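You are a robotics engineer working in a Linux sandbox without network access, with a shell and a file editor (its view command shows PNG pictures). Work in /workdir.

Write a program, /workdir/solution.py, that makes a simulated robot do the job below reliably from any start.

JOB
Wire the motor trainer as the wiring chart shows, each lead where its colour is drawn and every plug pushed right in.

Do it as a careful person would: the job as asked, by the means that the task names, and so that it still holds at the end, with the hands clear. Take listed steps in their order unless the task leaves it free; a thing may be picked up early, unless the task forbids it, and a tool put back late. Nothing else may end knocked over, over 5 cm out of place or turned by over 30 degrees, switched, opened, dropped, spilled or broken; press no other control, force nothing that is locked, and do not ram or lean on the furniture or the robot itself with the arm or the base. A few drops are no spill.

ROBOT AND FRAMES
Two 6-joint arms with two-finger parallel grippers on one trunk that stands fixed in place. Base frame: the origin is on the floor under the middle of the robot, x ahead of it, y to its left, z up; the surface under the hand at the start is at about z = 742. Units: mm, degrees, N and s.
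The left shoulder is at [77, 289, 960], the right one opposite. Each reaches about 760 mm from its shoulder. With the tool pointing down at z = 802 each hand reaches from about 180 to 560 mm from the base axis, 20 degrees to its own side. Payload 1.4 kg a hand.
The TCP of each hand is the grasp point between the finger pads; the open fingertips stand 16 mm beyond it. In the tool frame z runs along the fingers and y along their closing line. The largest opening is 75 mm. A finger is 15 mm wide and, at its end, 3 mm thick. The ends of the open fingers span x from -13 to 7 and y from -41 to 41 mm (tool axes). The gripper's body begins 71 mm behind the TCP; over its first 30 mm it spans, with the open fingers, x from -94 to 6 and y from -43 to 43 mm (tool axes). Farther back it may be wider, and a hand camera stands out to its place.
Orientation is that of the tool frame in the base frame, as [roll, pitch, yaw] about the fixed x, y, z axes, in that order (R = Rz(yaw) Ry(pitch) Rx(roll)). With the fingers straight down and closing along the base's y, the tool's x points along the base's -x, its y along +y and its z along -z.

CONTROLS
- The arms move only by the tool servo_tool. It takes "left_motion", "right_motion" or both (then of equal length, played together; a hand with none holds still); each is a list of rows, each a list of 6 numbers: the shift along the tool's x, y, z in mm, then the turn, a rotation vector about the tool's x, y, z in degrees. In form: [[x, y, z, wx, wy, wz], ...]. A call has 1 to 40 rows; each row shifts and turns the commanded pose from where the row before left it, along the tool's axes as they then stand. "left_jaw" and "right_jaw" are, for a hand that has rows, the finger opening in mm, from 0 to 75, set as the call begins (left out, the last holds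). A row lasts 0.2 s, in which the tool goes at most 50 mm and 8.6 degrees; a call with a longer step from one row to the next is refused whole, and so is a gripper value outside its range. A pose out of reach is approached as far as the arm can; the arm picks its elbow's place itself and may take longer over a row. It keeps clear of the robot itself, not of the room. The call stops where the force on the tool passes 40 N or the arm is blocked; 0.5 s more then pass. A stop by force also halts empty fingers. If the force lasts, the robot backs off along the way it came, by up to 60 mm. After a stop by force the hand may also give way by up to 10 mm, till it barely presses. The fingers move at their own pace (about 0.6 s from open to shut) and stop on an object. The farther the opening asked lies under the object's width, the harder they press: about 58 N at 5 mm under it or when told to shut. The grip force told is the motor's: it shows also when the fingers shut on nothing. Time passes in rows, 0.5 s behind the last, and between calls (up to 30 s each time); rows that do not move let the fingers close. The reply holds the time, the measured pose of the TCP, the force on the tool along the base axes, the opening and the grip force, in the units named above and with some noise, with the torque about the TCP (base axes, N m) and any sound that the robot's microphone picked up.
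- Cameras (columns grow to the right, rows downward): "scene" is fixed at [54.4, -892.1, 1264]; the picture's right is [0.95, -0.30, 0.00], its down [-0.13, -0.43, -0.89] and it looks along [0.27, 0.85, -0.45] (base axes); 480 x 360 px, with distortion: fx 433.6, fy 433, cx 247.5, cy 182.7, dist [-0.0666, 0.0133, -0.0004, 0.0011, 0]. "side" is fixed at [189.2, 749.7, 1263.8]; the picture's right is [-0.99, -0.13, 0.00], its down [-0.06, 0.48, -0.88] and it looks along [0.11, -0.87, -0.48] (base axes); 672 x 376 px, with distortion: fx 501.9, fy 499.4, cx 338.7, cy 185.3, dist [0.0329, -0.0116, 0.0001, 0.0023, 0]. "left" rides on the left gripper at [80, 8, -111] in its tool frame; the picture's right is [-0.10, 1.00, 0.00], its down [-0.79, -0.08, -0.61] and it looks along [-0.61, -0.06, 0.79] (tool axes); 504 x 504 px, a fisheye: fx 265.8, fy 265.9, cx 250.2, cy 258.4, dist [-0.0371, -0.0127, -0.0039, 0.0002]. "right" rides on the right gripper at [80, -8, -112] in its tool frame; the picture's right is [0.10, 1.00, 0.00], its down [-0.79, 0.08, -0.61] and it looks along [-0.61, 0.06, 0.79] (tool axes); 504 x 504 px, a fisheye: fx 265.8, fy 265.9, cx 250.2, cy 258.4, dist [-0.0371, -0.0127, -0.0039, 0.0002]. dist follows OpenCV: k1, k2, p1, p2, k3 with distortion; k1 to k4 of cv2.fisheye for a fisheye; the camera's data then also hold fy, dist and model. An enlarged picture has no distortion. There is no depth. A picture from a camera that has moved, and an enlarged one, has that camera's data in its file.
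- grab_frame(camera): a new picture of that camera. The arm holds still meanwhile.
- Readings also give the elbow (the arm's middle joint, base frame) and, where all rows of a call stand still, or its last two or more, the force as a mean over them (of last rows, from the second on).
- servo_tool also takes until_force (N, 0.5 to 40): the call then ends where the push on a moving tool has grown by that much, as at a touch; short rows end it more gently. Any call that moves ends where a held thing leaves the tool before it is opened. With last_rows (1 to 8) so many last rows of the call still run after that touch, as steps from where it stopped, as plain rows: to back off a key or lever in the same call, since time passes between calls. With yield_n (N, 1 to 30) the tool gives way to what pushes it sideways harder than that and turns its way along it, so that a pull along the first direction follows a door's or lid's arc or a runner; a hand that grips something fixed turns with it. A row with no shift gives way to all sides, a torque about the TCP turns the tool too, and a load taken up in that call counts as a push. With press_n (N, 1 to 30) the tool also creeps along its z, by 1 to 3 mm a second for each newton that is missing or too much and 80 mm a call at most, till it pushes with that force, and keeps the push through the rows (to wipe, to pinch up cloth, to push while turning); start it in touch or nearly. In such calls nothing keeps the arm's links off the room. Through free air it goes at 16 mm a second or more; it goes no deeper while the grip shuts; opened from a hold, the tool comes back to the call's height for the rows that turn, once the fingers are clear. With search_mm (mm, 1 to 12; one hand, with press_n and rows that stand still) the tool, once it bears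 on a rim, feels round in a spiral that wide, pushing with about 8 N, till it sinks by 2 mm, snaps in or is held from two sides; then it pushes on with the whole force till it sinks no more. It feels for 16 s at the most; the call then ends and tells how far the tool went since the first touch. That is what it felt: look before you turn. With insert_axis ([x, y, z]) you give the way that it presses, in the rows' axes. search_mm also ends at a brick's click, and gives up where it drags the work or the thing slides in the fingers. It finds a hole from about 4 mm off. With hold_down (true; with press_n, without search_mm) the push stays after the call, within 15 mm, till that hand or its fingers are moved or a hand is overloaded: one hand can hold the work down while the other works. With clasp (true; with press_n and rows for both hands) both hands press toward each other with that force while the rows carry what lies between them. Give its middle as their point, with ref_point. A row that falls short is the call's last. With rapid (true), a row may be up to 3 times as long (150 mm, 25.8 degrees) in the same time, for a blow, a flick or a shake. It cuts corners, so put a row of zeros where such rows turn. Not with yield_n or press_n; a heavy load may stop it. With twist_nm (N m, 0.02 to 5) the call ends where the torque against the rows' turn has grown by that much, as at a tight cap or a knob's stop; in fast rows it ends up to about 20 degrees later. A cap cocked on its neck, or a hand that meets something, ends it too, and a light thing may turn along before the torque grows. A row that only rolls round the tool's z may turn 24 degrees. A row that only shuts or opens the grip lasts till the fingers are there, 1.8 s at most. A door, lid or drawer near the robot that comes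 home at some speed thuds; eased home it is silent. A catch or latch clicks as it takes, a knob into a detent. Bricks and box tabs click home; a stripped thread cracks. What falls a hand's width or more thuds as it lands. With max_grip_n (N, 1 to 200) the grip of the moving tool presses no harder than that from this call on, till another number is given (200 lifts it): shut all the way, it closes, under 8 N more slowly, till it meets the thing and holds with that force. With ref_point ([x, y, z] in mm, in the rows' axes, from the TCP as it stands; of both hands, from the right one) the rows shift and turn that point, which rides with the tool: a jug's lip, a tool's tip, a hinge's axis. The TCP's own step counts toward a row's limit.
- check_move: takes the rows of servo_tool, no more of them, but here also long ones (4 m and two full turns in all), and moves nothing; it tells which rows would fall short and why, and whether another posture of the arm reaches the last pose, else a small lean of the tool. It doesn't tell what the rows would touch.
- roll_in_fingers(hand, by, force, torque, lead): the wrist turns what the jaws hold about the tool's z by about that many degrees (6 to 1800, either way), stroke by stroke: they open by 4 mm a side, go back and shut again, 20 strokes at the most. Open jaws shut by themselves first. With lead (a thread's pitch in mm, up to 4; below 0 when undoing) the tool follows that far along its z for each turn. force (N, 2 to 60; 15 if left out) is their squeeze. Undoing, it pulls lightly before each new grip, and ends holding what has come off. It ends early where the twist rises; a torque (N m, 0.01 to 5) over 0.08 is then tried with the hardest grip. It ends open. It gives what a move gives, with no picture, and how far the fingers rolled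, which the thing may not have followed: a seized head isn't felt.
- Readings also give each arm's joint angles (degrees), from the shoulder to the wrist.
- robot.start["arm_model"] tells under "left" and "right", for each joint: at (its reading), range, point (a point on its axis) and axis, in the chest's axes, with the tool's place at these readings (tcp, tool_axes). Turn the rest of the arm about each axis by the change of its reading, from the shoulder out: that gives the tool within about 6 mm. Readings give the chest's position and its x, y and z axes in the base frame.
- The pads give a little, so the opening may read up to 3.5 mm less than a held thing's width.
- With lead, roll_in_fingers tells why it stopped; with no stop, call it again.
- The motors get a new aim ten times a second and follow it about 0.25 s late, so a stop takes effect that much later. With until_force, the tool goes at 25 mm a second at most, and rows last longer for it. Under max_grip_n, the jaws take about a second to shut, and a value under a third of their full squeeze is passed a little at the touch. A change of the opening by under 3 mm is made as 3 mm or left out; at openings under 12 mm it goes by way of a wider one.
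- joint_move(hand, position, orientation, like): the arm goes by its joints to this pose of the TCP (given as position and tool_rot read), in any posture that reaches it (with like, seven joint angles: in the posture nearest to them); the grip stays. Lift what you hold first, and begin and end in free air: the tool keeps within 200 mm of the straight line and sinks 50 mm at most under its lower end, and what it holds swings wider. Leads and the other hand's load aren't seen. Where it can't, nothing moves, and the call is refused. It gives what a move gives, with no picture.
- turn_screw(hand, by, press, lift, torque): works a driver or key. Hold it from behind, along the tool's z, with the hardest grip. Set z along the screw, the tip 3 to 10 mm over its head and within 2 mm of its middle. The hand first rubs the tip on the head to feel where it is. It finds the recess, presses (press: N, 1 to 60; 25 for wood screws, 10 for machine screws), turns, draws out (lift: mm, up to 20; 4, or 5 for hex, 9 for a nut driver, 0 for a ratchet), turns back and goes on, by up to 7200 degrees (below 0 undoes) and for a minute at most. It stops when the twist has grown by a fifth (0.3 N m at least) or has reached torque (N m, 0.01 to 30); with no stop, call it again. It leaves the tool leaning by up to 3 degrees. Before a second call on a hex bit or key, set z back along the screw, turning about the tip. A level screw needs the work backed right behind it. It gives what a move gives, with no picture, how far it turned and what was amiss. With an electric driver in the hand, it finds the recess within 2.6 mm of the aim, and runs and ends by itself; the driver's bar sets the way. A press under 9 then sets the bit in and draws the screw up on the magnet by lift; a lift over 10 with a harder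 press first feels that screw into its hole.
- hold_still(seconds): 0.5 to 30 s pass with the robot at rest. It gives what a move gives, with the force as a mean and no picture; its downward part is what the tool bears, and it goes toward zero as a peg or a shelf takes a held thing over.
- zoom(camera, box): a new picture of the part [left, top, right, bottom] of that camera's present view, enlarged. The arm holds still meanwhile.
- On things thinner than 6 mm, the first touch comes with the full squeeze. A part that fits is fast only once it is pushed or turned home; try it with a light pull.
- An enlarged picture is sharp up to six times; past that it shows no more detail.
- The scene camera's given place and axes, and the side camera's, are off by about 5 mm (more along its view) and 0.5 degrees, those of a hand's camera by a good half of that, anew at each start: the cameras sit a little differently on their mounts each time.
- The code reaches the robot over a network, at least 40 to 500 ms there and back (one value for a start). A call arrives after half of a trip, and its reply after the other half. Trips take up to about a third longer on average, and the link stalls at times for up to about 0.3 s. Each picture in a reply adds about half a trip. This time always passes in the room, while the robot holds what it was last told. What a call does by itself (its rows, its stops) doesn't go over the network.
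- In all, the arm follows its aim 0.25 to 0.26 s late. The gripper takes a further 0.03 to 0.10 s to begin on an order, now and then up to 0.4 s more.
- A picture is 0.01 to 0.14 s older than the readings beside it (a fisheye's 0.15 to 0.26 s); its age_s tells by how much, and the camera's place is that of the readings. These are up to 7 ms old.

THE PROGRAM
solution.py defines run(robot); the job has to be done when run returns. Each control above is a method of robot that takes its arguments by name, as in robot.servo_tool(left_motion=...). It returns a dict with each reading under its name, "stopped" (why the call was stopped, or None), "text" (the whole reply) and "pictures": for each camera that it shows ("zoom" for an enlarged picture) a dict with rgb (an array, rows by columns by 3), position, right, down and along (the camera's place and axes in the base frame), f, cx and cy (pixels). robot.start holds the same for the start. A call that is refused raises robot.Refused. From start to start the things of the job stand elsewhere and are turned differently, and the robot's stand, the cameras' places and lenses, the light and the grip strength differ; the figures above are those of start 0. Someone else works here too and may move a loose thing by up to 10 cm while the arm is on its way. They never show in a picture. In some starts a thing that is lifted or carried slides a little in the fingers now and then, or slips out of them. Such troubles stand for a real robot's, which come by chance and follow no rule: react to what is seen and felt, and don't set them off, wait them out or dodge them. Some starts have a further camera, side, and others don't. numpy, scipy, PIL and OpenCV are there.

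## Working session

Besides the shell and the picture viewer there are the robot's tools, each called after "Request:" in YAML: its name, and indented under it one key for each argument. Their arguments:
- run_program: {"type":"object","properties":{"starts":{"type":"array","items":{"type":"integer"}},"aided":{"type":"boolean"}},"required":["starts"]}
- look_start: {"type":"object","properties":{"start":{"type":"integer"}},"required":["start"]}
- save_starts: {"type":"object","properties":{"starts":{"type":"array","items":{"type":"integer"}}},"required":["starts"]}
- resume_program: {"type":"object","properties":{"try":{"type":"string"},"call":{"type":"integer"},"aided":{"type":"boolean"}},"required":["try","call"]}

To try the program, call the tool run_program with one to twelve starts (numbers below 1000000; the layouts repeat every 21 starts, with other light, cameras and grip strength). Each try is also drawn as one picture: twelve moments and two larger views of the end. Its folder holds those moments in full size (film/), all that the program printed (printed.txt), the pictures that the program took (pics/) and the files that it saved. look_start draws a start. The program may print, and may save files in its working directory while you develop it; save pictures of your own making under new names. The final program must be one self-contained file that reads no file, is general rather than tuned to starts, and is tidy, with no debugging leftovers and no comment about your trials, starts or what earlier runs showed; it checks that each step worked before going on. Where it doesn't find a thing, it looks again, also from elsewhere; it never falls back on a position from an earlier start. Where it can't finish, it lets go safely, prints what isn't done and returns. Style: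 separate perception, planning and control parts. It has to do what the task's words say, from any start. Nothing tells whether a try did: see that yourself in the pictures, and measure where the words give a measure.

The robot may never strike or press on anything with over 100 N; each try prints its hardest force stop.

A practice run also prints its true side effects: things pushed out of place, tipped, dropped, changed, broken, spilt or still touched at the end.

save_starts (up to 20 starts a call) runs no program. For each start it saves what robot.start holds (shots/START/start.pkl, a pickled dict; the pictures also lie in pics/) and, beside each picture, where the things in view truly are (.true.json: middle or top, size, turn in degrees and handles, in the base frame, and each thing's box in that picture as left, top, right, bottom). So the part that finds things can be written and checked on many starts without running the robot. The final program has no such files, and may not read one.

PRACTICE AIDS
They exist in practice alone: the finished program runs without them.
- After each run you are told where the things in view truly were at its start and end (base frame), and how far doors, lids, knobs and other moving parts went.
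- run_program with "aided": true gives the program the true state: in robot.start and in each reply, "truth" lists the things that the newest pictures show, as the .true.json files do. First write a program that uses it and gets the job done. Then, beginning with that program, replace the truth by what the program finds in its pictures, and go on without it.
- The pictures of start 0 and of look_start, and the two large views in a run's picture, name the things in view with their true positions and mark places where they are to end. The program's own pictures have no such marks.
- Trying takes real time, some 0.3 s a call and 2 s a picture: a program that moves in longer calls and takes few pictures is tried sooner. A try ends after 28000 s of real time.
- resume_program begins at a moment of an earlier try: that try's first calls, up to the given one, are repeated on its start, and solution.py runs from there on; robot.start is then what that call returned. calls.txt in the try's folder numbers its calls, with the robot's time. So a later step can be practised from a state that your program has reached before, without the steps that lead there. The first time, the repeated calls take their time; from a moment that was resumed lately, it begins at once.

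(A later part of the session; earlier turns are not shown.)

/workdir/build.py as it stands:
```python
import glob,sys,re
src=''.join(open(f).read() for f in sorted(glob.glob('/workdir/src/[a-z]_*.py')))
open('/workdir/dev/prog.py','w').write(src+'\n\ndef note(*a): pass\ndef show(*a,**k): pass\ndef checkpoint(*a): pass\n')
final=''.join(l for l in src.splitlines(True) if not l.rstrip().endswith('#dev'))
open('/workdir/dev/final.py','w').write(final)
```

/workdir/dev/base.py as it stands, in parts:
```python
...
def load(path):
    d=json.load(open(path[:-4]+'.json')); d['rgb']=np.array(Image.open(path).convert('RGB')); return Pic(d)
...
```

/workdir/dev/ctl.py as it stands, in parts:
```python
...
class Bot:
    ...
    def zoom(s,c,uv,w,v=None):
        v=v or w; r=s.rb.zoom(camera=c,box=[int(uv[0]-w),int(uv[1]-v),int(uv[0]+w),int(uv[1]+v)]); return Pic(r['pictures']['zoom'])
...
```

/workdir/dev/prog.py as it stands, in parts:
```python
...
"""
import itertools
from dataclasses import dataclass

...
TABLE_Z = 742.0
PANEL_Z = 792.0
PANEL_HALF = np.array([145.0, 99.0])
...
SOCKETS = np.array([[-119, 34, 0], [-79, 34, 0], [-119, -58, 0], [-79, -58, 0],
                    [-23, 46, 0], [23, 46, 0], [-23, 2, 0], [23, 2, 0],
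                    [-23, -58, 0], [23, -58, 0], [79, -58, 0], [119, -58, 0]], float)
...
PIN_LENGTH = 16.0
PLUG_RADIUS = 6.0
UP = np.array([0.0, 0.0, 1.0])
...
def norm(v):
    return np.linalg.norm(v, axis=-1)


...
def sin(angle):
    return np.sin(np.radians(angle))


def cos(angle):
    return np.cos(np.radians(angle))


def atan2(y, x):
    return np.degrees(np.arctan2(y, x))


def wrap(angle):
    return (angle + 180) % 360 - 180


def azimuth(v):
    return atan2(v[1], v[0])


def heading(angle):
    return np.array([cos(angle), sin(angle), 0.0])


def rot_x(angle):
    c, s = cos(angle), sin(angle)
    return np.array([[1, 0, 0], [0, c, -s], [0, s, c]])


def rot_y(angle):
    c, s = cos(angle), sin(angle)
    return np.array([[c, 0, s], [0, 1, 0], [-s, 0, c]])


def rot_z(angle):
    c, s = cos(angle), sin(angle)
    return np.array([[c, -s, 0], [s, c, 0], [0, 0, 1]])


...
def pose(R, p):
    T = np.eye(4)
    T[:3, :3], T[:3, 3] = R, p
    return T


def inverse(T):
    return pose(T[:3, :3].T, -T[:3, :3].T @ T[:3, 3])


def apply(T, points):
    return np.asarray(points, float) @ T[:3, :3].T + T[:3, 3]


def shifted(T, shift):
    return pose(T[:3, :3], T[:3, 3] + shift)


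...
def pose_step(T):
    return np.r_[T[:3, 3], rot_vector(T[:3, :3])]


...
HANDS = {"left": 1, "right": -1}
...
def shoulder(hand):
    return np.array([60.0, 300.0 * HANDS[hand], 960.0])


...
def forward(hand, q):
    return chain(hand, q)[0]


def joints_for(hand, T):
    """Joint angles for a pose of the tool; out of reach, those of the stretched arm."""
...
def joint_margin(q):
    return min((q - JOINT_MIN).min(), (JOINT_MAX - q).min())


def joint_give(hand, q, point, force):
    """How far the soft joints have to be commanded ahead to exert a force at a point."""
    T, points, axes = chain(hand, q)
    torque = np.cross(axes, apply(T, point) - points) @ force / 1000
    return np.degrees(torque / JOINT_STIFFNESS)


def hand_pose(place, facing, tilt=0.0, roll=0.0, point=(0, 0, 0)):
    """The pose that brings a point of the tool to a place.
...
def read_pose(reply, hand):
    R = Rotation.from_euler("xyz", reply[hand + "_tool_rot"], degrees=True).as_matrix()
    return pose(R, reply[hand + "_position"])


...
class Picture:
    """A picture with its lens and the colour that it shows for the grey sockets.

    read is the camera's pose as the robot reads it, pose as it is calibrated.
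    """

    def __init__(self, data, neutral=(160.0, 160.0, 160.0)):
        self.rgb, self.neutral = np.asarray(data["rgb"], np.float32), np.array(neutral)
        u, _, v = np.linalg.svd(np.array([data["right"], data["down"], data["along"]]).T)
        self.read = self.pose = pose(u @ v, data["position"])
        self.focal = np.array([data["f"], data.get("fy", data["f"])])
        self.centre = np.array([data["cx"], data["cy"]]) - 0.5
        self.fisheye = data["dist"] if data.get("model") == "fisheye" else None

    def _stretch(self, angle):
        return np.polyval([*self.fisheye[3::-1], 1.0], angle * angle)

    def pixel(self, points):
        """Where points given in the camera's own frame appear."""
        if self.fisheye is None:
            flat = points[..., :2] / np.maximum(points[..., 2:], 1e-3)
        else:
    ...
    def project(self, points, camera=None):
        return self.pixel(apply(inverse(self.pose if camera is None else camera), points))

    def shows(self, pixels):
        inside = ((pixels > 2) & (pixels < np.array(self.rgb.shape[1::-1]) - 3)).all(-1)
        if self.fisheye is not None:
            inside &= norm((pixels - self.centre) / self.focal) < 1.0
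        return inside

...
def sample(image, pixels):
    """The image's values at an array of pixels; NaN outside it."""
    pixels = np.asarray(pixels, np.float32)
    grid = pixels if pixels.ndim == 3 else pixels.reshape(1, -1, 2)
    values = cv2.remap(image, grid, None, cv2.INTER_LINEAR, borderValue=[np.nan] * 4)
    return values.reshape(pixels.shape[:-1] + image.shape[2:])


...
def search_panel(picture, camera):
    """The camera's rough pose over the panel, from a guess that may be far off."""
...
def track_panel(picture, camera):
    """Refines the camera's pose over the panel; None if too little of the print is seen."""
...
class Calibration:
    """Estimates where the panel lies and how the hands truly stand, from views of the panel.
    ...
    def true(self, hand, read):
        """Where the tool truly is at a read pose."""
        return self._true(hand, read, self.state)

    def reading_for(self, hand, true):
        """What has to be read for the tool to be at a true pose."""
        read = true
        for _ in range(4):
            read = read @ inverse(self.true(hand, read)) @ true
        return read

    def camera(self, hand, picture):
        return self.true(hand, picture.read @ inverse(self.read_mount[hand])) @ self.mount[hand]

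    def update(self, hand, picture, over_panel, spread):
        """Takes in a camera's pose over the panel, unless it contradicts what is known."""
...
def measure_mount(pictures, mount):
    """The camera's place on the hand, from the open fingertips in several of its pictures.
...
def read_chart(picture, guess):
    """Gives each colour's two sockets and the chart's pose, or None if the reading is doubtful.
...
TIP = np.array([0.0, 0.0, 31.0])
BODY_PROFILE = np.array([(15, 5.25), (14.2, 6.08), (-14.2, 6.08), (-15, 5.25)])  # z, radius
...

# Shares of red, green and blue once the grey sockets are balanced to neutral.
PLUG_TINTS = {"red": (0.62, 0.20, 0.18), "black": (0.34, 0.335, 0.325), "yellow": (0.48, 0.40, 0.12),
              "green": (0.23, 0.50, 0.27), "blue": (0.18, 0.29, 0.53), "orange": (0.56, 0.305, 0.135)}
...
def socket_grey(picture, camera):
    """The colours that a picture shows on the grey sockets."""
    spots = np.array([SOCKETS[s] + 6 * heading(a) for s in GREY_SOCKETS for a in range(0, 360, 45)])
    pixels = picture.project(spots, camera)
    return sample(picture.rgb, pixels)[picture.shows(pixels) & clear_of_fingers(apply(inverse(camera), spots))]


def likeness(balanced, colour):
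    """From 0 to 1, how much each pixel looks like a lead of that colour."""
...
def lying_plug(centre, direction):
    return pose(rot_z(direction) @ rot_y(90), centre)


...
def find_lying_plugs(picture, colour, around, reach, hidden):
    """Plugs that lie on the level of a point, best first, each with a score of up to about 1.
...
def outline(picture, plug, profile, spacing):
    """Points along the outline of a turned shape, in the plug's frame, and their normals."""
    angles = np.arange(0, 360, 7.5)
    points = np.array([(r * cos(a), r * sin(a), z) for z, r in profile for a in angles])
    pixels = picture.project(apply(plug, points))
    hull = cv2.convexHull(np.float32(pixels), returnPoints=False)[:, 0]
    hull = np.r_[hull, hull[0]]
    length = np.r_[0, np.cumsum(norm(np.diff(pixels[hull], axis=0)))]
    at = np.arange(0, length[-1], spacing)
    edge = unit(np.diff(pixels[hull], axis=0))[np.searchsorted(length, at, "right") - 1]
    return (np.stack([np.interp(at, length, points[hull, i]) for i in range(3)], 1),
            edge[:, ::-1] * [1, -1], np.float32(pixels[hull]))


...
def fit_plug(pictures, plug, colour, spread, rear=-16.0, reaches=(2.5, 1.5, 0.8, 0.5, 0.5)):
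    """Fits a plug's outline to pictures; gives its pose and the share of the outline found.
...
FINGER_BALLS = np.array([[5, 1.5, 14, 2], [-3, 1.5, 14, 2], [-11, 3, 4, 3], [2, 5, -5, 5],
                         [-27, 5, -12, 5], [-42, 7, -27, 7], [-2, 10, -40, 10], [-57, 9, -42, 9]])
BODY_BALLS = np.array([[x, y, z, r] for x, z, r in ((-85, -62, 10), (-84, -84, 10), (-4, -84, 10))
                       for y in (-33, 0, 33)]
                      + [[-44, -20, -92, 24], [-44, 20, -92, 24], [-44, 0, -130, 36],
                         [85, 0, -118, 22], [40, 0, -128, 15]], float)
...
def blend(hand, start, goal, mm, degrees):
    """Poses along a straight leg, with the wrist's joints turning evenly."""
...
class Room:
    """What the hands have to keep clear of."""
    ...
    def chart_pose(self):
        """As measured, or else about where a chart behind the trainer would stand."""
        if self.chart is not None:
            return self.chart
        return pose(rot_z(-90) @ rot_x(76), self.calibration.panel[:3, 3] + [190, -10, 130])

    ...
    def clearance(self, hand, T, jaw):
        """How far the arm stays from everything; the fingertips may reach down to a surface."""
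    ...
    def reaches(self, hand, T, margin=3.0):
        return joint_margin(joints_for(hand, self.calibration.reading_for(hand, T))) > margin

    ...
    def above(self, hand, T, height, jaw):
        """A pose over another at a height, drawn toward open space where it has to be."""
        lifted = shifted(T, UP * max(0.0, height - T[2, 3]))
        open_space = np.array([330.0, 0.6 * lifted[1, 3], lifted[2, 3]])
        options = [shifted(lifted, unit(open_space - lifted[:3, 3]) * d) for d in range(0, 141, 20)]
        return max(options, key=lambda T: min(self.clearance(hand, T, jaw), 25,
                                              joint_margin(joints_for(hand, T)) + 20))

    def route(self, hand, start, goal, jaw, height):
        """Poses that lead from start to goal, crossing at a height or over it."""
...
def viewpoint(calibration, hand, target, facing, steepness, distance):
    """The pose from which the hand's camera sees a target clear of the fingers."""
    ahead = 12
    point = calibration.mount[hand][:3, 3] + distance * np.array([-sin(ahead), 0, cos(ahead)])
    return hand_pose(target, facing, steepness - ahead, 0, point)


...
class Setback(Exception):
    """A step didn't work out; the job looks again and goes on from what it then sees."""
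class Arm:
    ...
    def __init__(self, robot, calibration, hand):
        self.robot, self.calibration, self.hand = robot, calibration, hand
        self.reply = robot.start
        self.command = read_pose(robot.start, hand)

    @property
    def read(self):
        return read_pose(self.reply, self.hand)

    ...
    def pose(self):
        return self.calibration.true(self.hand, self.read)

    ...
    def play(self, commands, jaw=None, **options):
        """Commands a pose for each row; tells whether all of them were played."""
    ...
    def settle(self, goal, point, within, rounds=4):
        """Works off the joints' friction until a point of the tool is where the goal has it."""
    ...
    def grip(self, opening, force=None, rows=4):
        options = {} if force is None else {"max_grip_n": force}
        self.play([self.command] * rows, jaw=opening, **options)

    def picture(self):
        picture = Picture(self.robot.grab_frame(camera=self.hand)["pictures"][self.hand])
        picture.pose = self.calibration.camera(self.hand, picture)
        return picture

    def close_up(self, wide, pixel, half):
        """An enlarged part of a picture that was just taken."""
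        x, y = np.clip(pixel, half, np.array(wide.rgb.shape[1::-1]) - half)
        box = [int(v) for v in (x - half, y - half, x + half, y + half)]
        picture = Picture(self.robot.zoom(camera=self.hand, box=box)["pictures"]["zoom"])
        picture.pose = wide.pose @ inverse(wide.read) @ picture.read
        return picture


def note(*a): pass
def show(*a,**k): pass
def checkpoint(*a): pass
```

View /workdir/v/a.png

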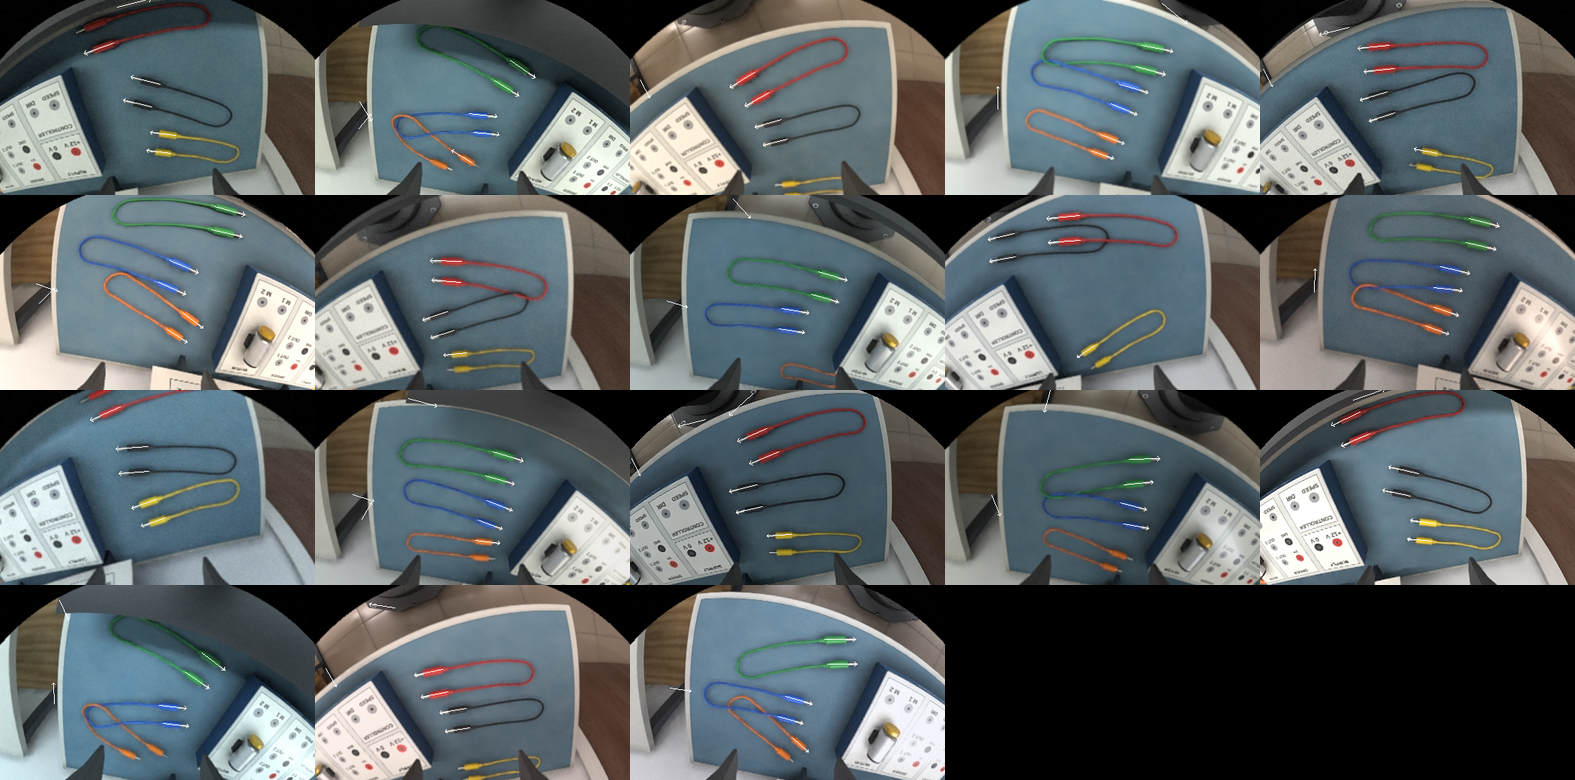

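```bash
cd /workdir/src; python3 - <<'E'
s=open('d_plugs.py').read()
s=s.replace('''    angles = np.arange(0, 360, 7.5)
    points = np.array([(r * cos(a), r * sin(a), z) for z, r in profile for a in angles])
''','''    points = (profile[:, None, 1:] * RING + profile[:, None, :1] * UP).reshape(-1, 3)
''').replace('''
# Shares of red''','''RING = np.array([heading(a) for a in np.arange(0, 360, 7.5)])

# Shares of red''')
s+='''

def outline_contrast(picture, alike, plug, rear):
    """How much more a plug's body looks like its colour just inside its outline than outside."""
    scale = picture.focal[0] / norm(plug[:3, 3] - picture.pose[:3, 3])
    points, normals, _ = outline(picture, plug, BODY_PROFILE, scale)
    keep = points[:, 2] > rear
    pixels, step = picture.project(apply(plug, points[keep])), 1.2 * scale * normals[keep]
    return np.nan_to_num(sample(alike, pixels - step) - sample(alike, pixels + step)).mean()


def likeness_map(picture, colour):
    alike = likeness(cv2.GaussianBlur(picture.rgb, (0, 0), 1.0) / picture.neutral, colour)
    return cv2.GaussianBlur(np.float32(alike), (0, 0), 3.0)


PINCH = np.array([2.0, 0.0, 12.0])  # where a plug's axis passes between the pads, in the tool frame
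PINCH_BEHIND_MIDDLE = 3.0


def held_plug(swing, slide=0.0):
    """A plug's pose in the tool frame: swung from the fingers' line toward the camera."""
    R = rot_y(swing)
    return pose(R, PINCH + (PINCH_BEHIND_MIDDLE + slide) * R[:, 2])


def swing_of(plug):
    return atan2(plug[0, 2], plug[2, 2])


def find_held_plug(picture, colour, swing):
    """The pose of a pin-down plug in the hand, in a picture posed in the tool frame, or None."""
    alike, fits = likeness_map(picture, colour), []
    for guess in (swing - 14, swing, swing + 14):
        plugs = [shifted(held_plug(guess, slide), [0, y, 0])
                 for slide in np.arange(-10, 14, 1.0) for y in (-1, 0, 1)]
        plug = max(plugs, key=lambda plug: outline_contrast(picture, alike, plug, 4))
        plug, found = fit_plug([picture], plug, colour, [3, 1.5, 4, 3, 12], rear=4)
        off_pinch = apply(inverse(plug), PINCH)[0]
        note("    held", guess, swing_of(plug), apply(plug, TIP), apply(inverse(plug), PINCH), found)  #dev
        fits.append((found - (off_pinch / 14) ** 2, plug))
    found, plug = max(fits, key=lambda fit: fit[0])
    return plug if found > 0.4 else None


def standing_plug(socket, rise=0.0):
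    """A plug's pose in the panel frame, short of home by rise."""
    return pose(rot_x(180), SOCKETS[socket] + (TIP[2] - PIN_LENGTH + rise) * UP)


def measure_rise(picture, socket, colour):
    """How far a plug stands out of its socket, in a picture posed in the panel frame, or None."""
    alike = likeness_map(picture, colour)
    plug = max((standing_plug(socket, rise) for rise in np.arange(0, 14, 1.0)),
               key=lambda plug: outline_contrast(picture, alike, plug, -16))
    plug, found = fit_plug([picture], plug, colour, [0.2, 0.2, 3, 1, 1], reaches=(1.5, 0.8, 0.5))
    rise = plug[2, 3] - standing_plug(socket)[2, 3]
    note("    rise", socket, colour, rise, found)  #dev
    return rise if found > 0.35 else None
'''
open('d_plugs.py','w').write(s)
E
cat > i_plans.py <<'E'


# ---------------------------------------------------------------------------------------------
# Planning: views, grasps, pivots and insertions
# ---------------------------------------------------------------------------------------------

GRASP_JAW, HOLD_JAW, RELEASE_JAW = 28.0, 12.0, 26.0
LEAD_REACH = 250.0   # the farthest that a held plug is taken from its lead's other socket
PIVOT_DEPTH = 18.0   # of the pin's tip under the wall's top edge
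PIVOT_LOSS = 18.0    # by which the plug's swing stays behind the hand's tilt at the wall


def cheapest(options, is_possible):
    """The first possible plan of (cost, plan) pairs, by rising cost."""
    return next((plan for _, plan in sorted(options, key=lambda o: o[0]) if is_possible(plan)), None)


def outward(hand, place):
    return azimuth(place - shoulder(hand))


def plan_view(room, hand, target, facing=None, steepness=22, distance=280):
    """A pose that sees a target about as asked, or as near to that as the room allows."""
    facing = outward(hand, target) if facing is None else facing
    options = [(abs(turn) / 30 + abs(lean) / 10 + farther / 50,
                viewpoint(room.calibration, hand, target, facing + turn, steepness + lean, distance + farther))
               for turn in (0, -30, 30, -60, 60, -90, 90) for lean in (0, -10, -20, -30, 10, 20, 30)
               for farther in (0, 40, 80)]
    return cheapest(options, lambda T: room.reaches(hand, T, 6) and room.clearance(hand, T, 75) > 22
                    and T[2, 3] > PANEL_Z + 70)


@dataclass
class Grasp:
    hand: str
    hover: np.ndarray
    pose: np.ndarray
    jaw: float
    swing: float
    cost: float


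def grasp_at(hand, plug, skew, tilt, spin):
    """Fingers across a lying plug: skewed about the vertical, tilted toward the pin and spun."""
    level = abs(skew) < 90
    R = rot_z(azimuth(plug[:3, 2]) + skew) @ rot_x(spin) @ rot_y(180 - tilt)
    place = apply(plug, [0, 0, -PINCH_BEHIND_MIDDLE]) + UP * 9 * abs(sin(spin))
    T = pose(R, place - R @ PINCH)
    across = abs(sin(skew))
    cost = (across * 5) ** 2 + (spin / 9) ** 2 + abs(tilt - 42) / 8 + (0 if level else 3)
    return Grasp(hand, shifted(T, 35 * UP), T, GRASP_JAW + 22 * across, tilt - 90 if level else 90 + tilt, cost)


def plan_grasp(room, hand, plug, for_pivot):
    """A grasp that can go on to the pivot, or else any that is good enough to move the plug."""
    if for_pivot:
        ways = itertools.product(range(-24, 25, 8), (42, 36, 30), range(-15, 16, 5))
    else:
        skews = [turn + skew for turn in (0, 180) for skew in range(-60, 61, 15)]
        ways = itertools.product(skews, (45, 35, 20, 5, -10, -22), (0, -12, 12, -24, 24))

    def is_possible(grasp):
        return all(room.reaches(hand, T) and room.clearance(hand, T, grasp.jaw) > 4
                   for T in (grasp.pose, grasp.hover))

    grasps = [grasp_at(hand, plug, *way) for way in ways]
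    return cheapest([(grasp.cost, grasp) for grasp in grasps], is_possible)


def crowding(room, T, camera, target):
    """A cost for standing plugs and their cables being near the hand or in its line of sight."""
    if not room.plugged:
        return 0.0
    local = inverse(room.calibration.panel) @ T
    posts = np.array([SOCKETS[s] + z * UP for s in room.plugged for z in (10, 30, 50, 70)])
    eye, target = apply(local, camera[:3, 3]), apply(inverse(room.calibration.panel), target)
    sight = target + np.linspace(0, 0.8, 16)[:, None] * (eye - target)
    balls = np.vstack([FINGER_BALLS, BODY_BALLS])
    near = (norm(apply(local, balls[:, :3])[:, None] - posts) - balls[:, 3:]).min()
    return max(0.0, 22 - norm(sight[:, None] - posts).min()) / 4 + max(0.0, 32 - near) / 8


def seating_pose(room, socket, facing, plug):
    """The tool's pose that holds a plug upright and home in a socket."""
    home = apply(room.calibration.panel, standing_plug(socket)[:3, 3])
    return pose(rot_z(facing) @ rot_y(180), home) @ inverse(plug)


def plan_seating(room, hand, socket, plugs):
    """Of the ways in which a plug could be held, the best for a socket: (facing, held plug)."""
    place = apply(room.calibration.panel, SOCKETS[socket])
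    options = []
    for plug, turn in itertools.product(plugs, range(-100, 101, 10)):
        facing = outward(hand, place) + turn
        T = seating_pose(room, socket, facing, plug)
        q = joints_for(hand, T)
        give = joint_give(hand, q, apply(plug, TIP), -25 * UP)
        cost = (norm(give[3:]) / 6 + abs(swing_of(plug) - 20) / 8 + max(0, 15 - joint_margin(q)) / 3
                + max(0, 15 - joint_margin(q + give)) / 3 + crowding(room, T, room.calibration.mount[hand], place))
        options.append((cost, (facing, plug)))

    def is_possible(plan):
        T = seating_pose(room, socket, *plan)
        return all(room.reaches(hand, U) and room.clearance(hand, U, RELEASE_JAW) > 5
                   for U in (T, shifted(T, 45 * UP)))

    return cheapest(options, is_possible)


def pivot_poses(wall, facing, swing, wanted):
    """From beside a wall, the poses that press the pin on it till the plug has the wanted swing.

    Gives the poses that lead up to the wall, those along it, and the one that backs off.
    """
    lever = TIP[2] + PINCH_BEHIND_MIDDLE

    def at(slant, tilt, back=0.0):
        pinch = wall - heading(facing) * (lever * sin(slant) + 2 + back) + UP * lever * cos(slant)
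        return hand_pose(pinch, facing, tilt, 0, PINCH)

    last = wanted + PIVOT_LOSS
    first = min(max(swing + 42, -12), last)
    slant = max(first - swing, 15)
    near = [shifted(at(slant, first, 18), 25 * UP), at(slant, first, 7)]
    along = [at(share * slant, first) for share in (1, 0.67, 0.33, 0)] + [at(0, last), at(-4, last)]
    return near, along, shifted(at(15, last, 14), 12 * UP)


def plan_pivot(room, hand, start, swing, wanted, tether, goal):
    """The poses for a pivot at the handiest free stretch of the trainer's walls."""
    panel, (half_x, half_y) = room.calibration.panel, PANEL_HALF
    sites = [([side * half_x, y], [-side, 0]) for side in (-1, 1) for y in range(-80, 81, 10)]
    sites += [([x, -half_y], [0, 1]) for x in range(-125, 126, 25)]
    options = []
    for (spot, inward), skew in itertools.product(sites, (0, -12, 12, -24, 24)):
        wall = apply(panel, [*spot, -PIVOT_DEPTH])
        if tether is None or norm(wall - tether) < LEAD_REACH - 30:
            facing = azimuth(panel[:3, :2] @ inward) + skew
            near = min([norm(SOCKETS[s, :2] - spot) for s in room.plugged], default=60)
            cost = ((norm(wall - start[:3, 3]) + norm(wall - goal)) / 60 + abs(skew) / 8 + max(0, 60 - near) / 8
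                    + abs(wrap(facing - azimuth(start[:3, 1]) + 90)) / 45)
            options.append((cost, (wall, facing)))

    def is_possible(site):
        near, along, away = pivot_poses(*site, swing, wanted)
        return all(room.reaches(hand, T, 5) and room.clearance(hand, T, HOLD_JAW) > 5
                   for T in (along[3], along[-1], near[0], along[0], away))

    site = cheapest(options, is_possible)
    return None if site is None else pivot_poses(*site, swing, wanted)


def plan_laying(room, hand, plug, tether, others):
    """The tool's pose that lays a held plug down where it is easy to take again."""
    panel, options = room.calibration.panel, []
    tilt = np.clip(swing_of(plug) + (90 if swing_of(plug) < 0 else -90), -22, 45)
    backward = swing_of(plug) > tilt
    for x, y, turn in itertools.product((210, 240, 270), range(-150, 101, 25), (-90, -60, -30, 0, 30, 60, 90)):
        place = apply(panel, [-HANDS[hand] * x, y, TABLE_Z + PLUG_RADIUS - PANEL_Z])
        pin = outward(hand, place) + turn
        T = hand_pose(place, pin + 180 * backward, tilt, 0, plug[:3, 3])
        lowest = min(apply(T @ plug, TIP)[2] - 2, apply(T, [7, 0, 16])[2], apply(T, [-5, 0, 16])[2])
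        near = min([norm(other[:3, 3] - place) for other in others], default=70)
        cost = (max(0, 70 - near) / 10 + abs(place[0] - 370) / 60 + abs(y + 20) / 80
                + abs(turn + 55 * HANDS[hand]) / 40 + x / 100)
        if (tether is None or norm(place - tether) < LEAD_REACH - 30) and place[0] > panel[0, 3] - 120:
            options.append((cost, (shifted(T, (TABLE_Z + 1 - lowest) * UP), lying_plug(place, pin))))

    def is_possible(plan):
        return (room.reaches(hand, plan[0], 5) and room.clearance(hand, plan[0], GRASP_JAW) > 6
                and plan_grasp(room, hand, plan[1], True) is not None)

    plan = cheapest(options, is_possible)
    return None if plan is None else plan[0]
E
python3 - <<'E'
s=open('m_arm.py').read()
a=s.index("    def picture(self)")
s=s[:a]+'''    def picture(self):
        """A new picture; where it shows the panel, it also sharpens the calibration."""
        calibration = self.calibration
        picture = Picture(self.robot.grab_frame(camera=self.hand)["pictures"][self.hand])
        guess = inverse(calibration.panel) @ calibration.camera(self.hand, picture)
        seen = track_panel(picture, guess)
        if seen is None and len(self.greys) < 3:
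            seen = track_panel(picture, search_panel(picture, guess))
        picture.fixed = seen is not None and calibration.update(self.hand, picture, *seen)
        if picture.fixed:
            self.greys = self.greys[-7:] + [socket_grey(picture, seen[0])]
            self.sightings.append((picture, *seen))
        if self.greys:
            picture.neutral = np.median(np.vstack(self.greys), 0)
        picture.pose = calibration.camera(self.hand, picture)
        if picture.fixed and np.sqrt(np.trace(seen[1][:3, :3])) < 0.8:
            picture.pose = calibration.panel @ seen[0]
        return picture

    def close_up(self, wide, place, radius):
        """An enlarged picture of a place that a picture just taken shows."""
        half = max(42, radius * wide.focal[0] / norm(place - wide.pose[:3, 3]))
        x, y = np.clip(wide.project(place), half, np.array(wide.rgb.shape[1::-1]) - half)
        box = [int(v) for v in (x - half, y - half, x + half, y + half)]
        picture = Picture(self.robot.zoom(camera=self.hand, box=box)["pictures"]["zoom"], wide.neutral)
        picture.pose = wide.pose @ inverse(wide.read) @ picture.read
        return picture
'''
s=s.replace('''        self.command = read_pose(robot.start, hand)
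''','''        self.command = read_pose(robot.start, hand)
        self.greys, self.sightings = [], []
''')
open('m_arm.py','w').write(s)
s=open('b_panel.py').read()
s=s.replace('''        self.fisheye = data["dist"] if data.get("model") == "fisheye" else None
''','''        self.fisheye = data["dist"] if data.get("model") == "fisheye" else None
        self.fixed = False

    def in_frame(self, frame):
        """The same picture, posed in another frame."""
        other = copy.copy(self)
        other.pose = inverse(frame) @ self.pose
        return other
''').replace("read is the camera's pose as the robot reads it, pose as it is calibrated.","read is the camera's pose as the robot reads it, pose as it is calibrated; fixed tells\n    whether the panel was made out in the picture.")
s=s.replace('''    def camera(self, hand, picture):''','''    def move_mount(self, hand, mount):
        """Adopts a camera's measured place on its hand; the tool's offset moves the other way."""
        first = 10 if hand == "left" else 10 + len(self.ARM_MEAN)
        self.state[first:first + 3] -= mount[:3, 3] - self.mount[hand][:3, 3]
        self.mount[hand] = mount

    def camera(self, hand, picture):''')
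open('b_panel.py','w').write(s)
s=open('a_geometry.py').read()
s=s.replace("import itertools\n","import copy\nimport itertools\n")
open('a_geometry.py','w').write(s)
s=open('m_arm.py').read()
s=s.replace("self.greys, self.sightings = [], []","self.greys = []").replace("            self.sightings.append((picture, *seen))\n","")
open('m_arm.py','w').write(s)
E
cat > n_skills.py <<'E'


# ---------------------------------------------------------------------------------------------
# Control: what a hand does with a plug
# ---------------------------------------------------------------------------------------------

FIRM_GRIP, CARRY_GRIP, LOOSE_GRIP = 200, 10, 3
CROSSING_HEIGHT = PANEL_Z + 150
CARRYING_HEIGHT = PANEL_Z + 100


class Hand(Arm):
    """An arm that travels round things, and picks, pivots and seats plugs."""

    def __init__(self, robot, room, hand):
        super().__init__(robot, room.calibration, hand)
        self.room = room
        self.plug = None  # the held plug's pose in the tool frame

    def travel(self, goal, height=CROSSING_HEIGHT, **options):
        way = self.room.route(self.hand, self.pose, goal, max(self.gap, options.get("jaw", 0)), height)
        if way is None:
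            raise Setback("there is no free way")
        self.go(*way, **options)

    def park(self):
        spot = hand_pose(np.array([270.0, 420.0 * HANDS[self.hand], 1000.0]), 0)
        if norm(self.pose[:3, 3] - spot[:3, 3]) > 40:
            self.travel(spot)

    def look(self, target, **view):
        T = plan_view(self.room, self.hand, target, **view)
        if T is None:
            return None
        self.travel(T, min(CROSSING_HEIGHT, T[2, 3] + 30), jaw=75)
        return self.picture()

    def check_hold(self):
        if not 8.5 < self.gap < 15:
            raise Setback("the plug isn't between the fingers")

    def pick(self, grasp, plug, colour, force):
        """Takes a lying plug, after a last look that it is still there."""
        self.travel(grasp.hover, jaw=grasp.jaw)
        close = self.close_up(self.picture(), plug[:3, 3], 35)
        seen, found = fit_plug([close], plug, colour, [0.7, 3, 2.5, 5, 1], reaches=(4, 2.5, 1.5, 0.8, 0.5))
        note("  hover", pose_step(inverse(plug) @ seen), found)  #dev
        if found < 0.3:
            raise Setback("the plug isn't where it was seen")
        T = shifted(grasp.pose, (seen[:3, 3] - plug[:3, 3]) * [1, 1, 0])
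        self.go(shifted(T, 9 * UP), mm=10)
        self.settle(shifted(T, 9 * UP), PINCH, 1.2)
        self.play(blend(self.hand, self.command, shifted(self.command, -14 * UP), 4, 5))
        note("  down", apply(self.pose, PINCH) - apply(T, PINCH), self.force)  #dev
        self.grip(0, force, rows=8)
        note("  shut", apply(self.pose, PINCH) - apply(T, PINCH), self.gap, self.reply[self.hand + "_finger_force"])  #dev
        self.plug = held_plug(grasp.swing)
        self.go(shifted(T, 45 * UP), mm=12)
        self.check_hold()

    def view_plug(self):
        """A close-up of the held plug, posed in the tool frame, and the tool's true pose."""
        wide = self.picture()
        tool = wide.pose @ inverse(self.calibration.mount[self.hand])
        return self.close_up(wide, apply(tool @ self.plug, [0, 0, 12]), 26).in_frame(tool), tool

    def measure_plug(self, colour):
        self.check_hold()
        close, tool = self.view_plug()
        plug = find_held_plug(close, colour, swing_of(self.plug))
        if plug is None:
            raise Setback("the held plug can't be made out")
        self.plug = plug
        return tool

    def pivot(self, colour, wanted, tether, goal):
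        """Swings the held plug pin-down against a wall of the trainer, in a loose grip."""
        plan = plan_pivot(self.room, self.hand, self.pose, swing_of(self.plug), wanted, tether, goal)
        if plan is None:
            raise Setback("no wall is in reach")
        near, along, away = plan
        crosses = self.room.distance(np.linspace(self.pose[:3, 3], near[0][:3, 3], 12)).min() < 25
        self.travel(near[0], CARRYING_HEIGHT if crosses else near[0][2, 3], mm=20)
        self.go(near[1], mm=10)
        self.settle(near[1], PINCH, 2.0)
        self.grip(0, LOOSE_GRIP)
        note("  loose", self.gap, self.reply[self.hand + "_finger_force"])  #dev
        self.check_hold()
        self.go(*along, mm=3, degrees=3)
        note("  pivoted", pose_step(inverse(self.command) @ self.read), self.gap, self.reply[self.hand + "_finger_force"])  #dev
        self.grip(0, FIRM_GRIP)
        self.go(away, mm=8)
        self.plug = held_plug(wanted)
        self.measure_plug(colour)

    def lay_down(self, tether, others):
        T = plan_laying(self.room, self.hand, self.plug, tether, others)
        if T is None:
            raise Setback("there is no place to lay the plug down")
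        self.travel(shifted(T, 25 * UP), CARRYING_HEIGHT - 20, mm=20)
        self.go(T, mm=6)
        self.let_go()

    def let_go(self):
        self.grip(RELEASE_JAW, rows=3)
        self.plug = None
        self.go(self.room.above(self.hand, self.pose, self.pose[2, 3] + 45, RELEASE_JAW), mm=12)

    def press(self, goal, force):
        """Commands the joints so far past a goal, as read, that the plug pushes down with a force."""
        q = joints_for(self.hand, goal)
        down = -goal[:3, :3] @ self.calibration.true(self.hand, goal)[2, :3]
        q = q + joint_give(self.hand, q, apply(self.plug, TIP), force * down)
        commands = blend(self.hand, self.command, forward(self.hand, q), 4, 2)
        return self.play(commands + commands[-1:] * 2)

    def seat(self, socket, facing, colour):
        """Lines the held plug up over its socket and pushes it home."""
        self.travel(shifted(seating_pose(self.room, socket, facing, self.plug), 45 * UP), CARRYING_HEIGHT, mm=20)
        for _ in range(4):
            home = self.line_up(socket, facing, colour)
            if self.push_in(home):
                return
        raise Setback("the pin doesn't find its socket")

    def line_up(self, socket, facing, colour):
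        """Brings the pin's tip just over the socket; gives the pose, as read, of the plug at home."""
        for height in (10, 4):
            goal = shifted(seating_pose(self.room, socket, facing, self.plug), (PIN_LENGTH + height) * UP)
            self.go(goal, mm=8, degrees=3)
            self.settle(goal, apply(self.plug, TIP), 1.5)
            tool = self.measure_plug(colour)
            note("  line", apply(inverse(self.calibration.panel) @ tool @ self.plug, TIP) - SOCKETS[socket], (tool @ self.plug)[:2, 2] * 57.3, pose_step(inverse(self.pose) @ tool))  #dev
        home = seating_pose(self.room, socket, facing, self.plug) @ inverse(tool) @ self.pose
        self.settle(shifted(home, (PIN_LENGTH + 3) * UP), apply(self.plug, TIP), 0.6, rounds=6)
        return home

    def push_in(self, home):
        tip = apply(self.plug, TIP)

        def goal(depth):
            return self.calibration.reading_for(self.hand, shifted(home, (PIN_LENGTH - depth) * UP))

        def sunk():
            note("    tip", apply(self.pose, tip) - apply(home, tip), self.force, self.reply.get("heard"))  #dev
            return PIN_LENGTH - (apply(self.pose, tip) - apply(home, tip))[2]

        sunk()  #dev
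        self.play(blend(self.hand, self.command, shifted(self.command, -7 * UP), 2, 2))
        sunk()  #dev
        self.press(goal(6), 4)
        if sunk() < 5:
            self.view_plug()  #dev
            self.press(goal(0), 0)
            return False
        for depth, force in ((12, 8), (16, 14), (16, 20), (16, 26), (16, 31), (16, 36)):
            played = self.press(goal(depth), force)
            sunk()  #dev
            if "snap" in str(self.reply.get("heard")) or not played:
                break
        self.press(self.read, 0)
        sunk()  #dev
        return True
E
cat > z_job.py <<'E'


# ---------------------------------------------------------------------------------------------
# The job
# ---------------------------------------------------------------------------------------------

class Job:
    """Surveys the bench, reads the chart and wires lead after lead."""

    def __init__(self, robot):
        self.calibration = Calibration(robot.start)
        self.room = Room(self.calibration)
        self.hands = {name: Hand(robot, self.room, name) for name in HANDS}
        self.wiring = None
        self.loose = {colour: [] for colour in PLUG_TINTS}

    def use(self, name):
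        """A hand to work with, the other one being out of the way."""
        for other in self.hands.values():
            if other.hand != name:
                other.park()
        return self.hands[name]

    # Survey

    def survey(self):
        for hand in self.hands.values():
            hand.go(hand_pose(np.array([270.0, 420.0 * HANDS[hand.hand], 1000.0]), 0), jaw=75)
        for name in HANDS:
            self.calibrate(self.use(name))
            if self.wiring is None:
                self.study_chart(self.hands[name])
        if self.wiring is None:
            raise Setback("the chart can't be read")

    def calibrate(self, hand):
        """Finds the panel, and views it from several sides to learn how the hand truly stands."""
        side = HANDS[hand.hand]
        for x, y in ((430, 30), (380, 60), (480, 0), (400, -30), (350, 90), (500, 90)):
            if not hand.greys:
                hand.go(viewpoint(self.calibration, hand.hand, np.array([x, y * side, PANEL_Z]), -25 * side, 42, 340))
                hand.picture()
        if not hand.greys:
            raise Setback("the trainer isn't in view")
        pictures = []
        for turn, steepness, x in ((0, 30, 30), (-55, 22, 70), (-50, 50, 40), (45, 35, 30)):
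            target = apply(self.calibration.panel, [-x * side, -20, 0])
            pictures.append(hand.look(target, facing=outward(hand.hand, target) + turn * side,
                                      steepness=steepness, distance=240))
        pictures = [picture for picture in pictures if picture is not None]
        if pictures:
            self.calibration.move_mount(hand.hand, measure_mount(pictures, self.calibration.mount[hand.hand]))

    def study_chart(self, hand):
        for facing, distance in ((-15, 330), (10, 380), (-30, 360)):
            picture = hand.look(self.room.chart_pose()[:3, 3], facing=facing * HANDS[hand.hand],
                                steepness=68, distance=distance)
            reading = picture and read_chart(picture, self.room.chart_pose())
            if reading:
                self.wiring, self.room.chart = reading
                return

    # Finding loose plugs

    def scan(self, picture, colour, around):
        """The loose plugs of a colour that a picture shows on the table."""
        panel = self.calibration.panel
        corners = np.array(list(itertools.product((-1, 1), (-1, 1), (0, 1))))
        hidden = [apply(panel, corners * [*(PANEL_HALF + 2), -50])]
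        hidden += [apply(panel, SOCKETS[s] + corners * [9, 9, 45]) for s in self.room.plugged]
        around = np.r_[around[:2], TABLE_Z + PLUG_RADIUS]
        found = find_lying_plugs(picture, colour, around, 220, hidden)
        note("  scan", colour, [(round(score, 2), plug[:2, 3].round(), round(azimuth(plug[:3, 2]))) for score, plug in found])  #dev
        return [plug for score, plug in found if score > 0.75]

    def places_to_search(self, colour):
        panel = self.calibration.panel
        places = [plug[:3, 3] for plug in self.loose[colour][:1]]
        sockets = SOCKETS[self.wiring[colour]]
        first = -1 if sockets[:, 0].mean() < -30 else 1
        spots = [(side * 260, y) for side in (first, -first) for y in (-20, 130, -130)]
        spots[3:3] = [(first * 90, 150), (first * 90, -150)]
        spots += [(-first * 90, 150), (-first * 90, -150), (first * 400, 0), (-first * 400, 0)]
        return places + [apply(panel, [x, y, TABLE_Z + PLUG_RADIUS - PANEL_Z]) for x, y in spots]

    def find_plug(self, colour):
        """Looks round for a loose plug of a colour; gives its pose and how to take it."""
        for place in self.places_to_search(colour):
            hand = self.use("left" if place[1] > self.calibration.panel[1, 3] else "right")
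            picture = hand.look(place)
            if picture is None:
                continue
            for other in self.loose:
                if other == colour or (not self.loose[other] and other not in self.room.plugged.values()):
                    self.loose[other] = self.scan(picture, other, place)
            for for_pivot in (True, False):
                grasps = [(plan_grasp(self.room, hand.hand, plug, for_pivot), plug) for plug in self.loose[colour]]
                for grasp, plug in sorted((g for g in grasps if g[0]), key=lambda g: g[0].cost):
                    plug, found = fit_plug([hand.close_up(picture, plug[:3, 3], 40)], plug, colour, [0.5, 3, 3, 8, 1])
                    grasp = plan_grasp(self.room, hand.hand, plug, for_pivot)
                    note("  plug", colour, plug[:3, 3], azimuth(plug[:3, 2]), found, for_pivot, grasp and grasp.cost)  #dev
                    if found > 0.35 and grasp:
                        return plug, grasp, for_pivot
        raise Setback(f"no loose {colour} plug is in sight")

    # Wiring

    def open_sockets(self, colour):
        return [socket for socket in self.wiring[colour] if socket not in self.room.plugged]

    def tether(self, colour):
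        """Where a lead is held by its other plug, if it is."""
        held = [socket for socket in self.wiring[colour] if socket in self.room.plugged]
        return apply(self.calibration.panel, SOCKETS[held[0]]) if held else None

    def others(self, colour):
        return [plug for other, plugs in self.loose.items() if other != colour for plug in plugs]

    def plug_in(self, colour):
        """Takes one loose plug of a colour to the nearer of its open sockets."""
        plug, grasp, for_pivot = self.find_plug(colour)
        hand, tether = self.use(grasp.hand), self.tether(colour)
        socket = max(self.open_sockets(colour), key=lambda s: -HANDS[hand.hand] * SOCKETS[s, 0])
        place = apply(self.calibration.panel, SOCKETS[socket])
        hand.pick(grasp, plug, colour, CARRY_GRIP if for_pivot and grasp.cost < 2 else FIRM_GRIP)
        if not for_pivot:
            hand.lay_down(tether, self.others(colour))
            return
        checkpoint(self, "picked", colour)  #dev
        seating = plan_seating(self.room, hand.hand, socket, [held_plug(swing) for swing in range(12, 37, 4)])
        if seating is None:
            raise Setback("the socket is out of reach")
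        wanted, seating = swing_of(seating[1]), None
        for extra in (0, 5, 10):
            if seating is None or swing_of(hand.plug) < 6:
                hand.pivot(colour, wanted + extra, tether, place)
                seating = plan_seating(self.room, hand.hand, socket, [hand.plug])
        if seating is None:
            raise Setback("the plug doesn't swing far enough")
        note("  seat", socket, "wanted", wanted, "got", swing_of(hand.plug), "facing", seating[0])  #dev
        hand.seat(socket, seating[0], colour)
        hand.let_go()
        self.room.plugged[socket] = colour
        close = hand.close_up(hand.picture(), place + 15 * UP, 30).in_frame(self.calibration.panel)
        measure_rise(close, socket, colour)

    def recover(self, colour):
        for hand in self.hands.values():
            if hand.plug is not None:
                hand.grip(0, FIRM_GRIP, rows=2)
                if hand.gap > 5:
                    hand.lay_down(self.tether(colour), self.others(colour))
                hand.plug = None

    def wire(self):
        for colour in ("red", "black", "yellow", "green", "blue", "orange"):
            for _ in range(6):
                if self.open_sockets(colour):
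                    checkpoint(self, "plug", colour)  #dev
                    try:
                        self.plug_in(colour)
                    except Setback as setback:
                        note("SETBACK", setback)  #dev
                        self.recover(colour)
        for hand in self.hands.values():
            hand.park()


def run(robot):
    job = Job(robot)
    job.survey()
    job.wire()
E
cat > /workdir/dev/harness.py <<'E'
import sys,pickle,json,os,traceback,time,glob
sys.path.insert(0,'/workdir/dev'); sys.path.insert(0,'/workdir')
import prog
from prog import *
from PIL import Image
np.set_printoptions(precision=1,suppress=True,linewidth=220,legacy='1.25')
class Wrap:
    def __init__(s,rb,n=0): s.rb=rb; s.n=n; s.start=rb.start; s.Refused=rb.Refused; s.last=rb.start; s.truth=None
    def __getattr__(s,k):
        def f(**kw):
            r=getattr(s.rb,k)(**kw); s.n+=1
            if 'clock' in r: s.last=r
            if r.get('truth'): s.truth=r['truth']
            if r.get('heard') and 'snap' not in str(r['heard']): prog.note('HEARD',r['heard'])
            return r
        return f
class Pk(pickle.Pickler):
    def persistent_id(s,o): return 'R' if isinstance(o,Wrap) else None
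def go(robot,resume=None,then=None,limit=None):
    R=Wrap(robot); f=open('log.txt','w'); os.makedirs('fits',exist_ok=True); os.makedirs('ck',exist_ok=True); cnt=[0]; last={}
    def note(*a): print('%4d'%R.n,*[round(float(x),2) if isinstance(x,float) else x for x in a],file=f,flush=True)
    def show(kind,*a):
        if kind!='fit': return
        pics,plug,edges,found=a; p=pics[0]; im=np.clip(p.rgb,0,255).astype(np.uint8).copy(); pts=edges[0][0]
        for u,ok in zip(p.project(apply(plug,pts)),found): cv2.circle(im,tuple(np.int32(u*16)),14,(0,255,255) if ok else (255,0,255),-1,8,4)
        k=last[R.n]=last.get(R.n,-1)+1; Image.fromarray(im).save('fits/%04d_%d.jpg'%(R.n,k),quality=88)
        if k==0:
            q=copy.copy(p); q.rgb=p.rgb.astype(np.uint8); pickle.dump((q,plug),open('fits/%04d.pkl'%R.n,'wb'))
    class Done(Exception): pass
    def checkpoint(job,tag,*a):
        note('==',tag,*a,'t=%.0f'%R.last['clock'],dict(job.room.plugged)); Pk(open('ck/%04d.pkl'%R.n,'wb')).dump(job)
        if tag=='plug':
            cnt[0]+=1
            if limit and cnt[0]>limit: raise Done
    prog.note,prog.show,prog.checkpoint=note,show,checkpoint; t0=time.time()
    try:
        if resume:
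            u=pickle.Unpickler(open(resume,'rb')); u.persistent_load=lambda i:R; job=u.load(); R.n=int(os.path.basename(resume)[:4])
            then(job,R) if then else job.wire()
        else: prog.run(R)
    except Done: pass
    except Exception: traceback.print_exc(file=f); print('ERR')
    note('END real %.0f cpu %.0f'%(time.time()-t0,time.process_time())); f.flush()
E
cat > /workdir/solution.py <<'E'
import sys; sys.path.insert(0,'/workdir/dev')
import harness
def run(robot): harness.go(robot,limit=2)
E
python3 /workdir/build.py; cd /workdir/dev; python3 -c "import harness"
```

```text
(no output)
```

Request:
run_program:
  starts: [0]

```text
start 0: the program ran to its end; ended at 174 s after 81 calls; force stops 0; side effects: none; picture: runs/018_start0/film.png
truly, at the start (base frame, mm): red patch lead middle [292.0, 246.0, 745.0]; red plug middle [250.0, 156.0, 748.0], turned 162.0 degrees; red plug middle [290.0, 151.0, 748.0], turned 164.0 degrees; black patch lead middle [350.0, 220.0, 745.0]; black plug middle [329.0, 126.0, 748.0], turned -4.0 degrees; black plug middle [371.0, 125.0, 748.0], turned 2.0 degrees; yellow patch lead middle [534.0, 247.0, 745.0]; yellow plug middle [467.0, 177.0, 748.0], turned -29.0 degrees; yellow plug middle [503.0, 155.0, 748.0], turned -29.0 degrees; green patch lead middle [274.0, -375.0, 745.0]; green plug middle [234.0, -287.0, 748.0], turned -169.0 degrees; green plug middle [275.0, -278.0, 748.0], turned 13.0 degrees; blue patch lead middle [358.0, -416.0, 745.0]; blue plug middle [352.0, -319.0, 748.0], turned -9.0 degrees; blue plug middle [393.0, -326.0, 748.0], turned 170.0 degrees; orange patch lead middle [425.0, -369.0, 745.0]
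truly, at the end (base frame, mm): red patch lead middle [315.0, 178.0, 755.0]; red plug middle [250.0, 95.0, 748.0], turned 142.0 degrees; red plug middle [369.0, 185.0, 752.0], turned -25.0 degrees; black patch lead middle [350.0, 218.0, 745.0]; black plug middle [330.0, 123.0, 748.0], turned 1.0 degrees; black plug middle [371.0, 125.0, 749.0], turned 63.0 degrees; yellow patch lead middle [534.0, 247.0, 745.0]; yellow plug middle [467.0, 177.0, 748.0], turned -29.0 degrees; yellow plug middle [503.0, 155.0, 748.0], turned -29.0 degrees; green patch lead middle [274.0, -375.0, 745.0]; green plug middle [234.0, -287.0, 748.0], turned -169.0 degrees; green plug middle [275.0, -278.0, 748.0], turned 13.0 degrees; blue patch lead middle [358.0, -416.0, 745.0]; blue plug middle [352.0, -319.0, 748.0], turned -9.0 degrees; blue plug middle [393.0, -326.0, 748.0], turned 170.0 degrees; orange patch lead middle [425.0, -369.0, 745.0]
```

```bash
cd /workdir; cat > lg <<'E'
#!/bin/bash
# lg RUN [from] [to]
d=$(ls -d /workdir/runs/$1* | head -1); grep -vE " (track|fix|chi) " $d/log.txt | awk -v a=${2:-0} -v b=${3:-99999} '($1+0>=a && $1+0<=b) || $1+0==0' | sed 's/array//g; s/  */ /g; s/\[ /[/g' | cut -c1-190
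E
chmod +x lg; ./lg 018
```

```text
 12 mount [-1.3 4.1 1.1] [0. 0.1 -0. -0.1]
 14 chart 0.06 0.99 [29.4 -6. 18.3 1.6 0.3 -0.1]
 25 mount [1.9 2.1 1.4] [0. -0.4 -0. 0.4]
 25 == plug red t=50 {}
 28 scan red [(1.17, ([285., 162.]), -105), (1.17, ([245., 167.]), -105)]
 28 scan black [(1.03, ([323., 137.]), -90), (0.89, ([186., -6.]), -8), (0.89, ([186., -6.]), -8), (0.77, ([184., 207.]), 7), (0.68, ([198., -25.]), -83), (0.68, ([198., -25.]), -83), (0.6, 
 28 scan yellow []
 28 scan green []
 28 scan blue []
 28 scan orange []
 29 plug red [284.2 161.9 748.1] -103.42 0.89 True 0.0
 32 hover [-1.2 -1.5 0.1 -0.2 -1. -0. ] 0.72
 35 down [0.7 -1.1 2.5] [-1.7 3.4 8.6]
 36 shut [1.4 -1.4 2.5] 11.5 12.3
 37 == picked red t=76 {}
 40 loose 11.8 7.8
 41 pivoted [22.1 -3.1 -5.1 -0.5 5.1 -2.8] 12.0 7.3
 45 held 6.0 8.54 [6.2 -0.7 46.1] [0.9 0.4 -3.4] 0.47
 45 held 20.0 13.87 [9.1 -0.1 43.5] [0.6 0.2 -1.3] 0.47
 45 held 34.0 26.38 [14.5 0.7 40. ] [1.2 0.2 0.4] 0.45
 45 seat 0 wanted 20.0 got 13.87 facing -124.67
 51 held -0.13 0.92 [4.5 0.2 36.1] [-2.1 0.7 6.9] 0.11
 51 held 13.87 7.02 [4.8 -1.3 35. ] [0.1 1.4 7.8] 0.19
 51 held 27.87 23.12 [11. -1. 33.9] [0.3 0.4 7.3] 0.12
 51 SETBACK the held plug can't be made out
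 56 == plug red t=115 {}
 58 scan red [(1.14, ([342., 178.]), 45), (1.11, ([242., 104.]), -98)]
 58 scan yellow []
 58 scan green []
 58 scan blue []
 58 scan orange []
 59 plug red [341.6 176.8 748.4] 49.32 0.9 True 0.0
 62 hover [-0.1 0.4 1.9 2.6 1.6 -0. ] 0.47
 65 down [-0.2 -0.5 0.2] [-1.8 -1.5 6.7]
 66 shut [0. -0.4 0.3] 11.5 9.3
 67 == picked red t=139 {}
 71 loose 11.8 6.2
 72 pivoted [25.7 -3.3 -6.8 -0.9 6.1 -3.1] 11.8 6.5
 76 held 6.0 4.51 [4.4 0.1 35.7] [-0.6 0.6 7.1] 0.12
 76 held 20.0 18.33 [10.5 -0.3 35.2] [-0.7 0.6 6.3] 0.11
 76 held 34.0 34.77 [15.8 0.1 30. ] [-1.1 0.4 8.3] 0.08
 76 SETBACK the held plug can't be made out
 81 == plug red t=174 {}
 81 END real 196 cpu 9
```

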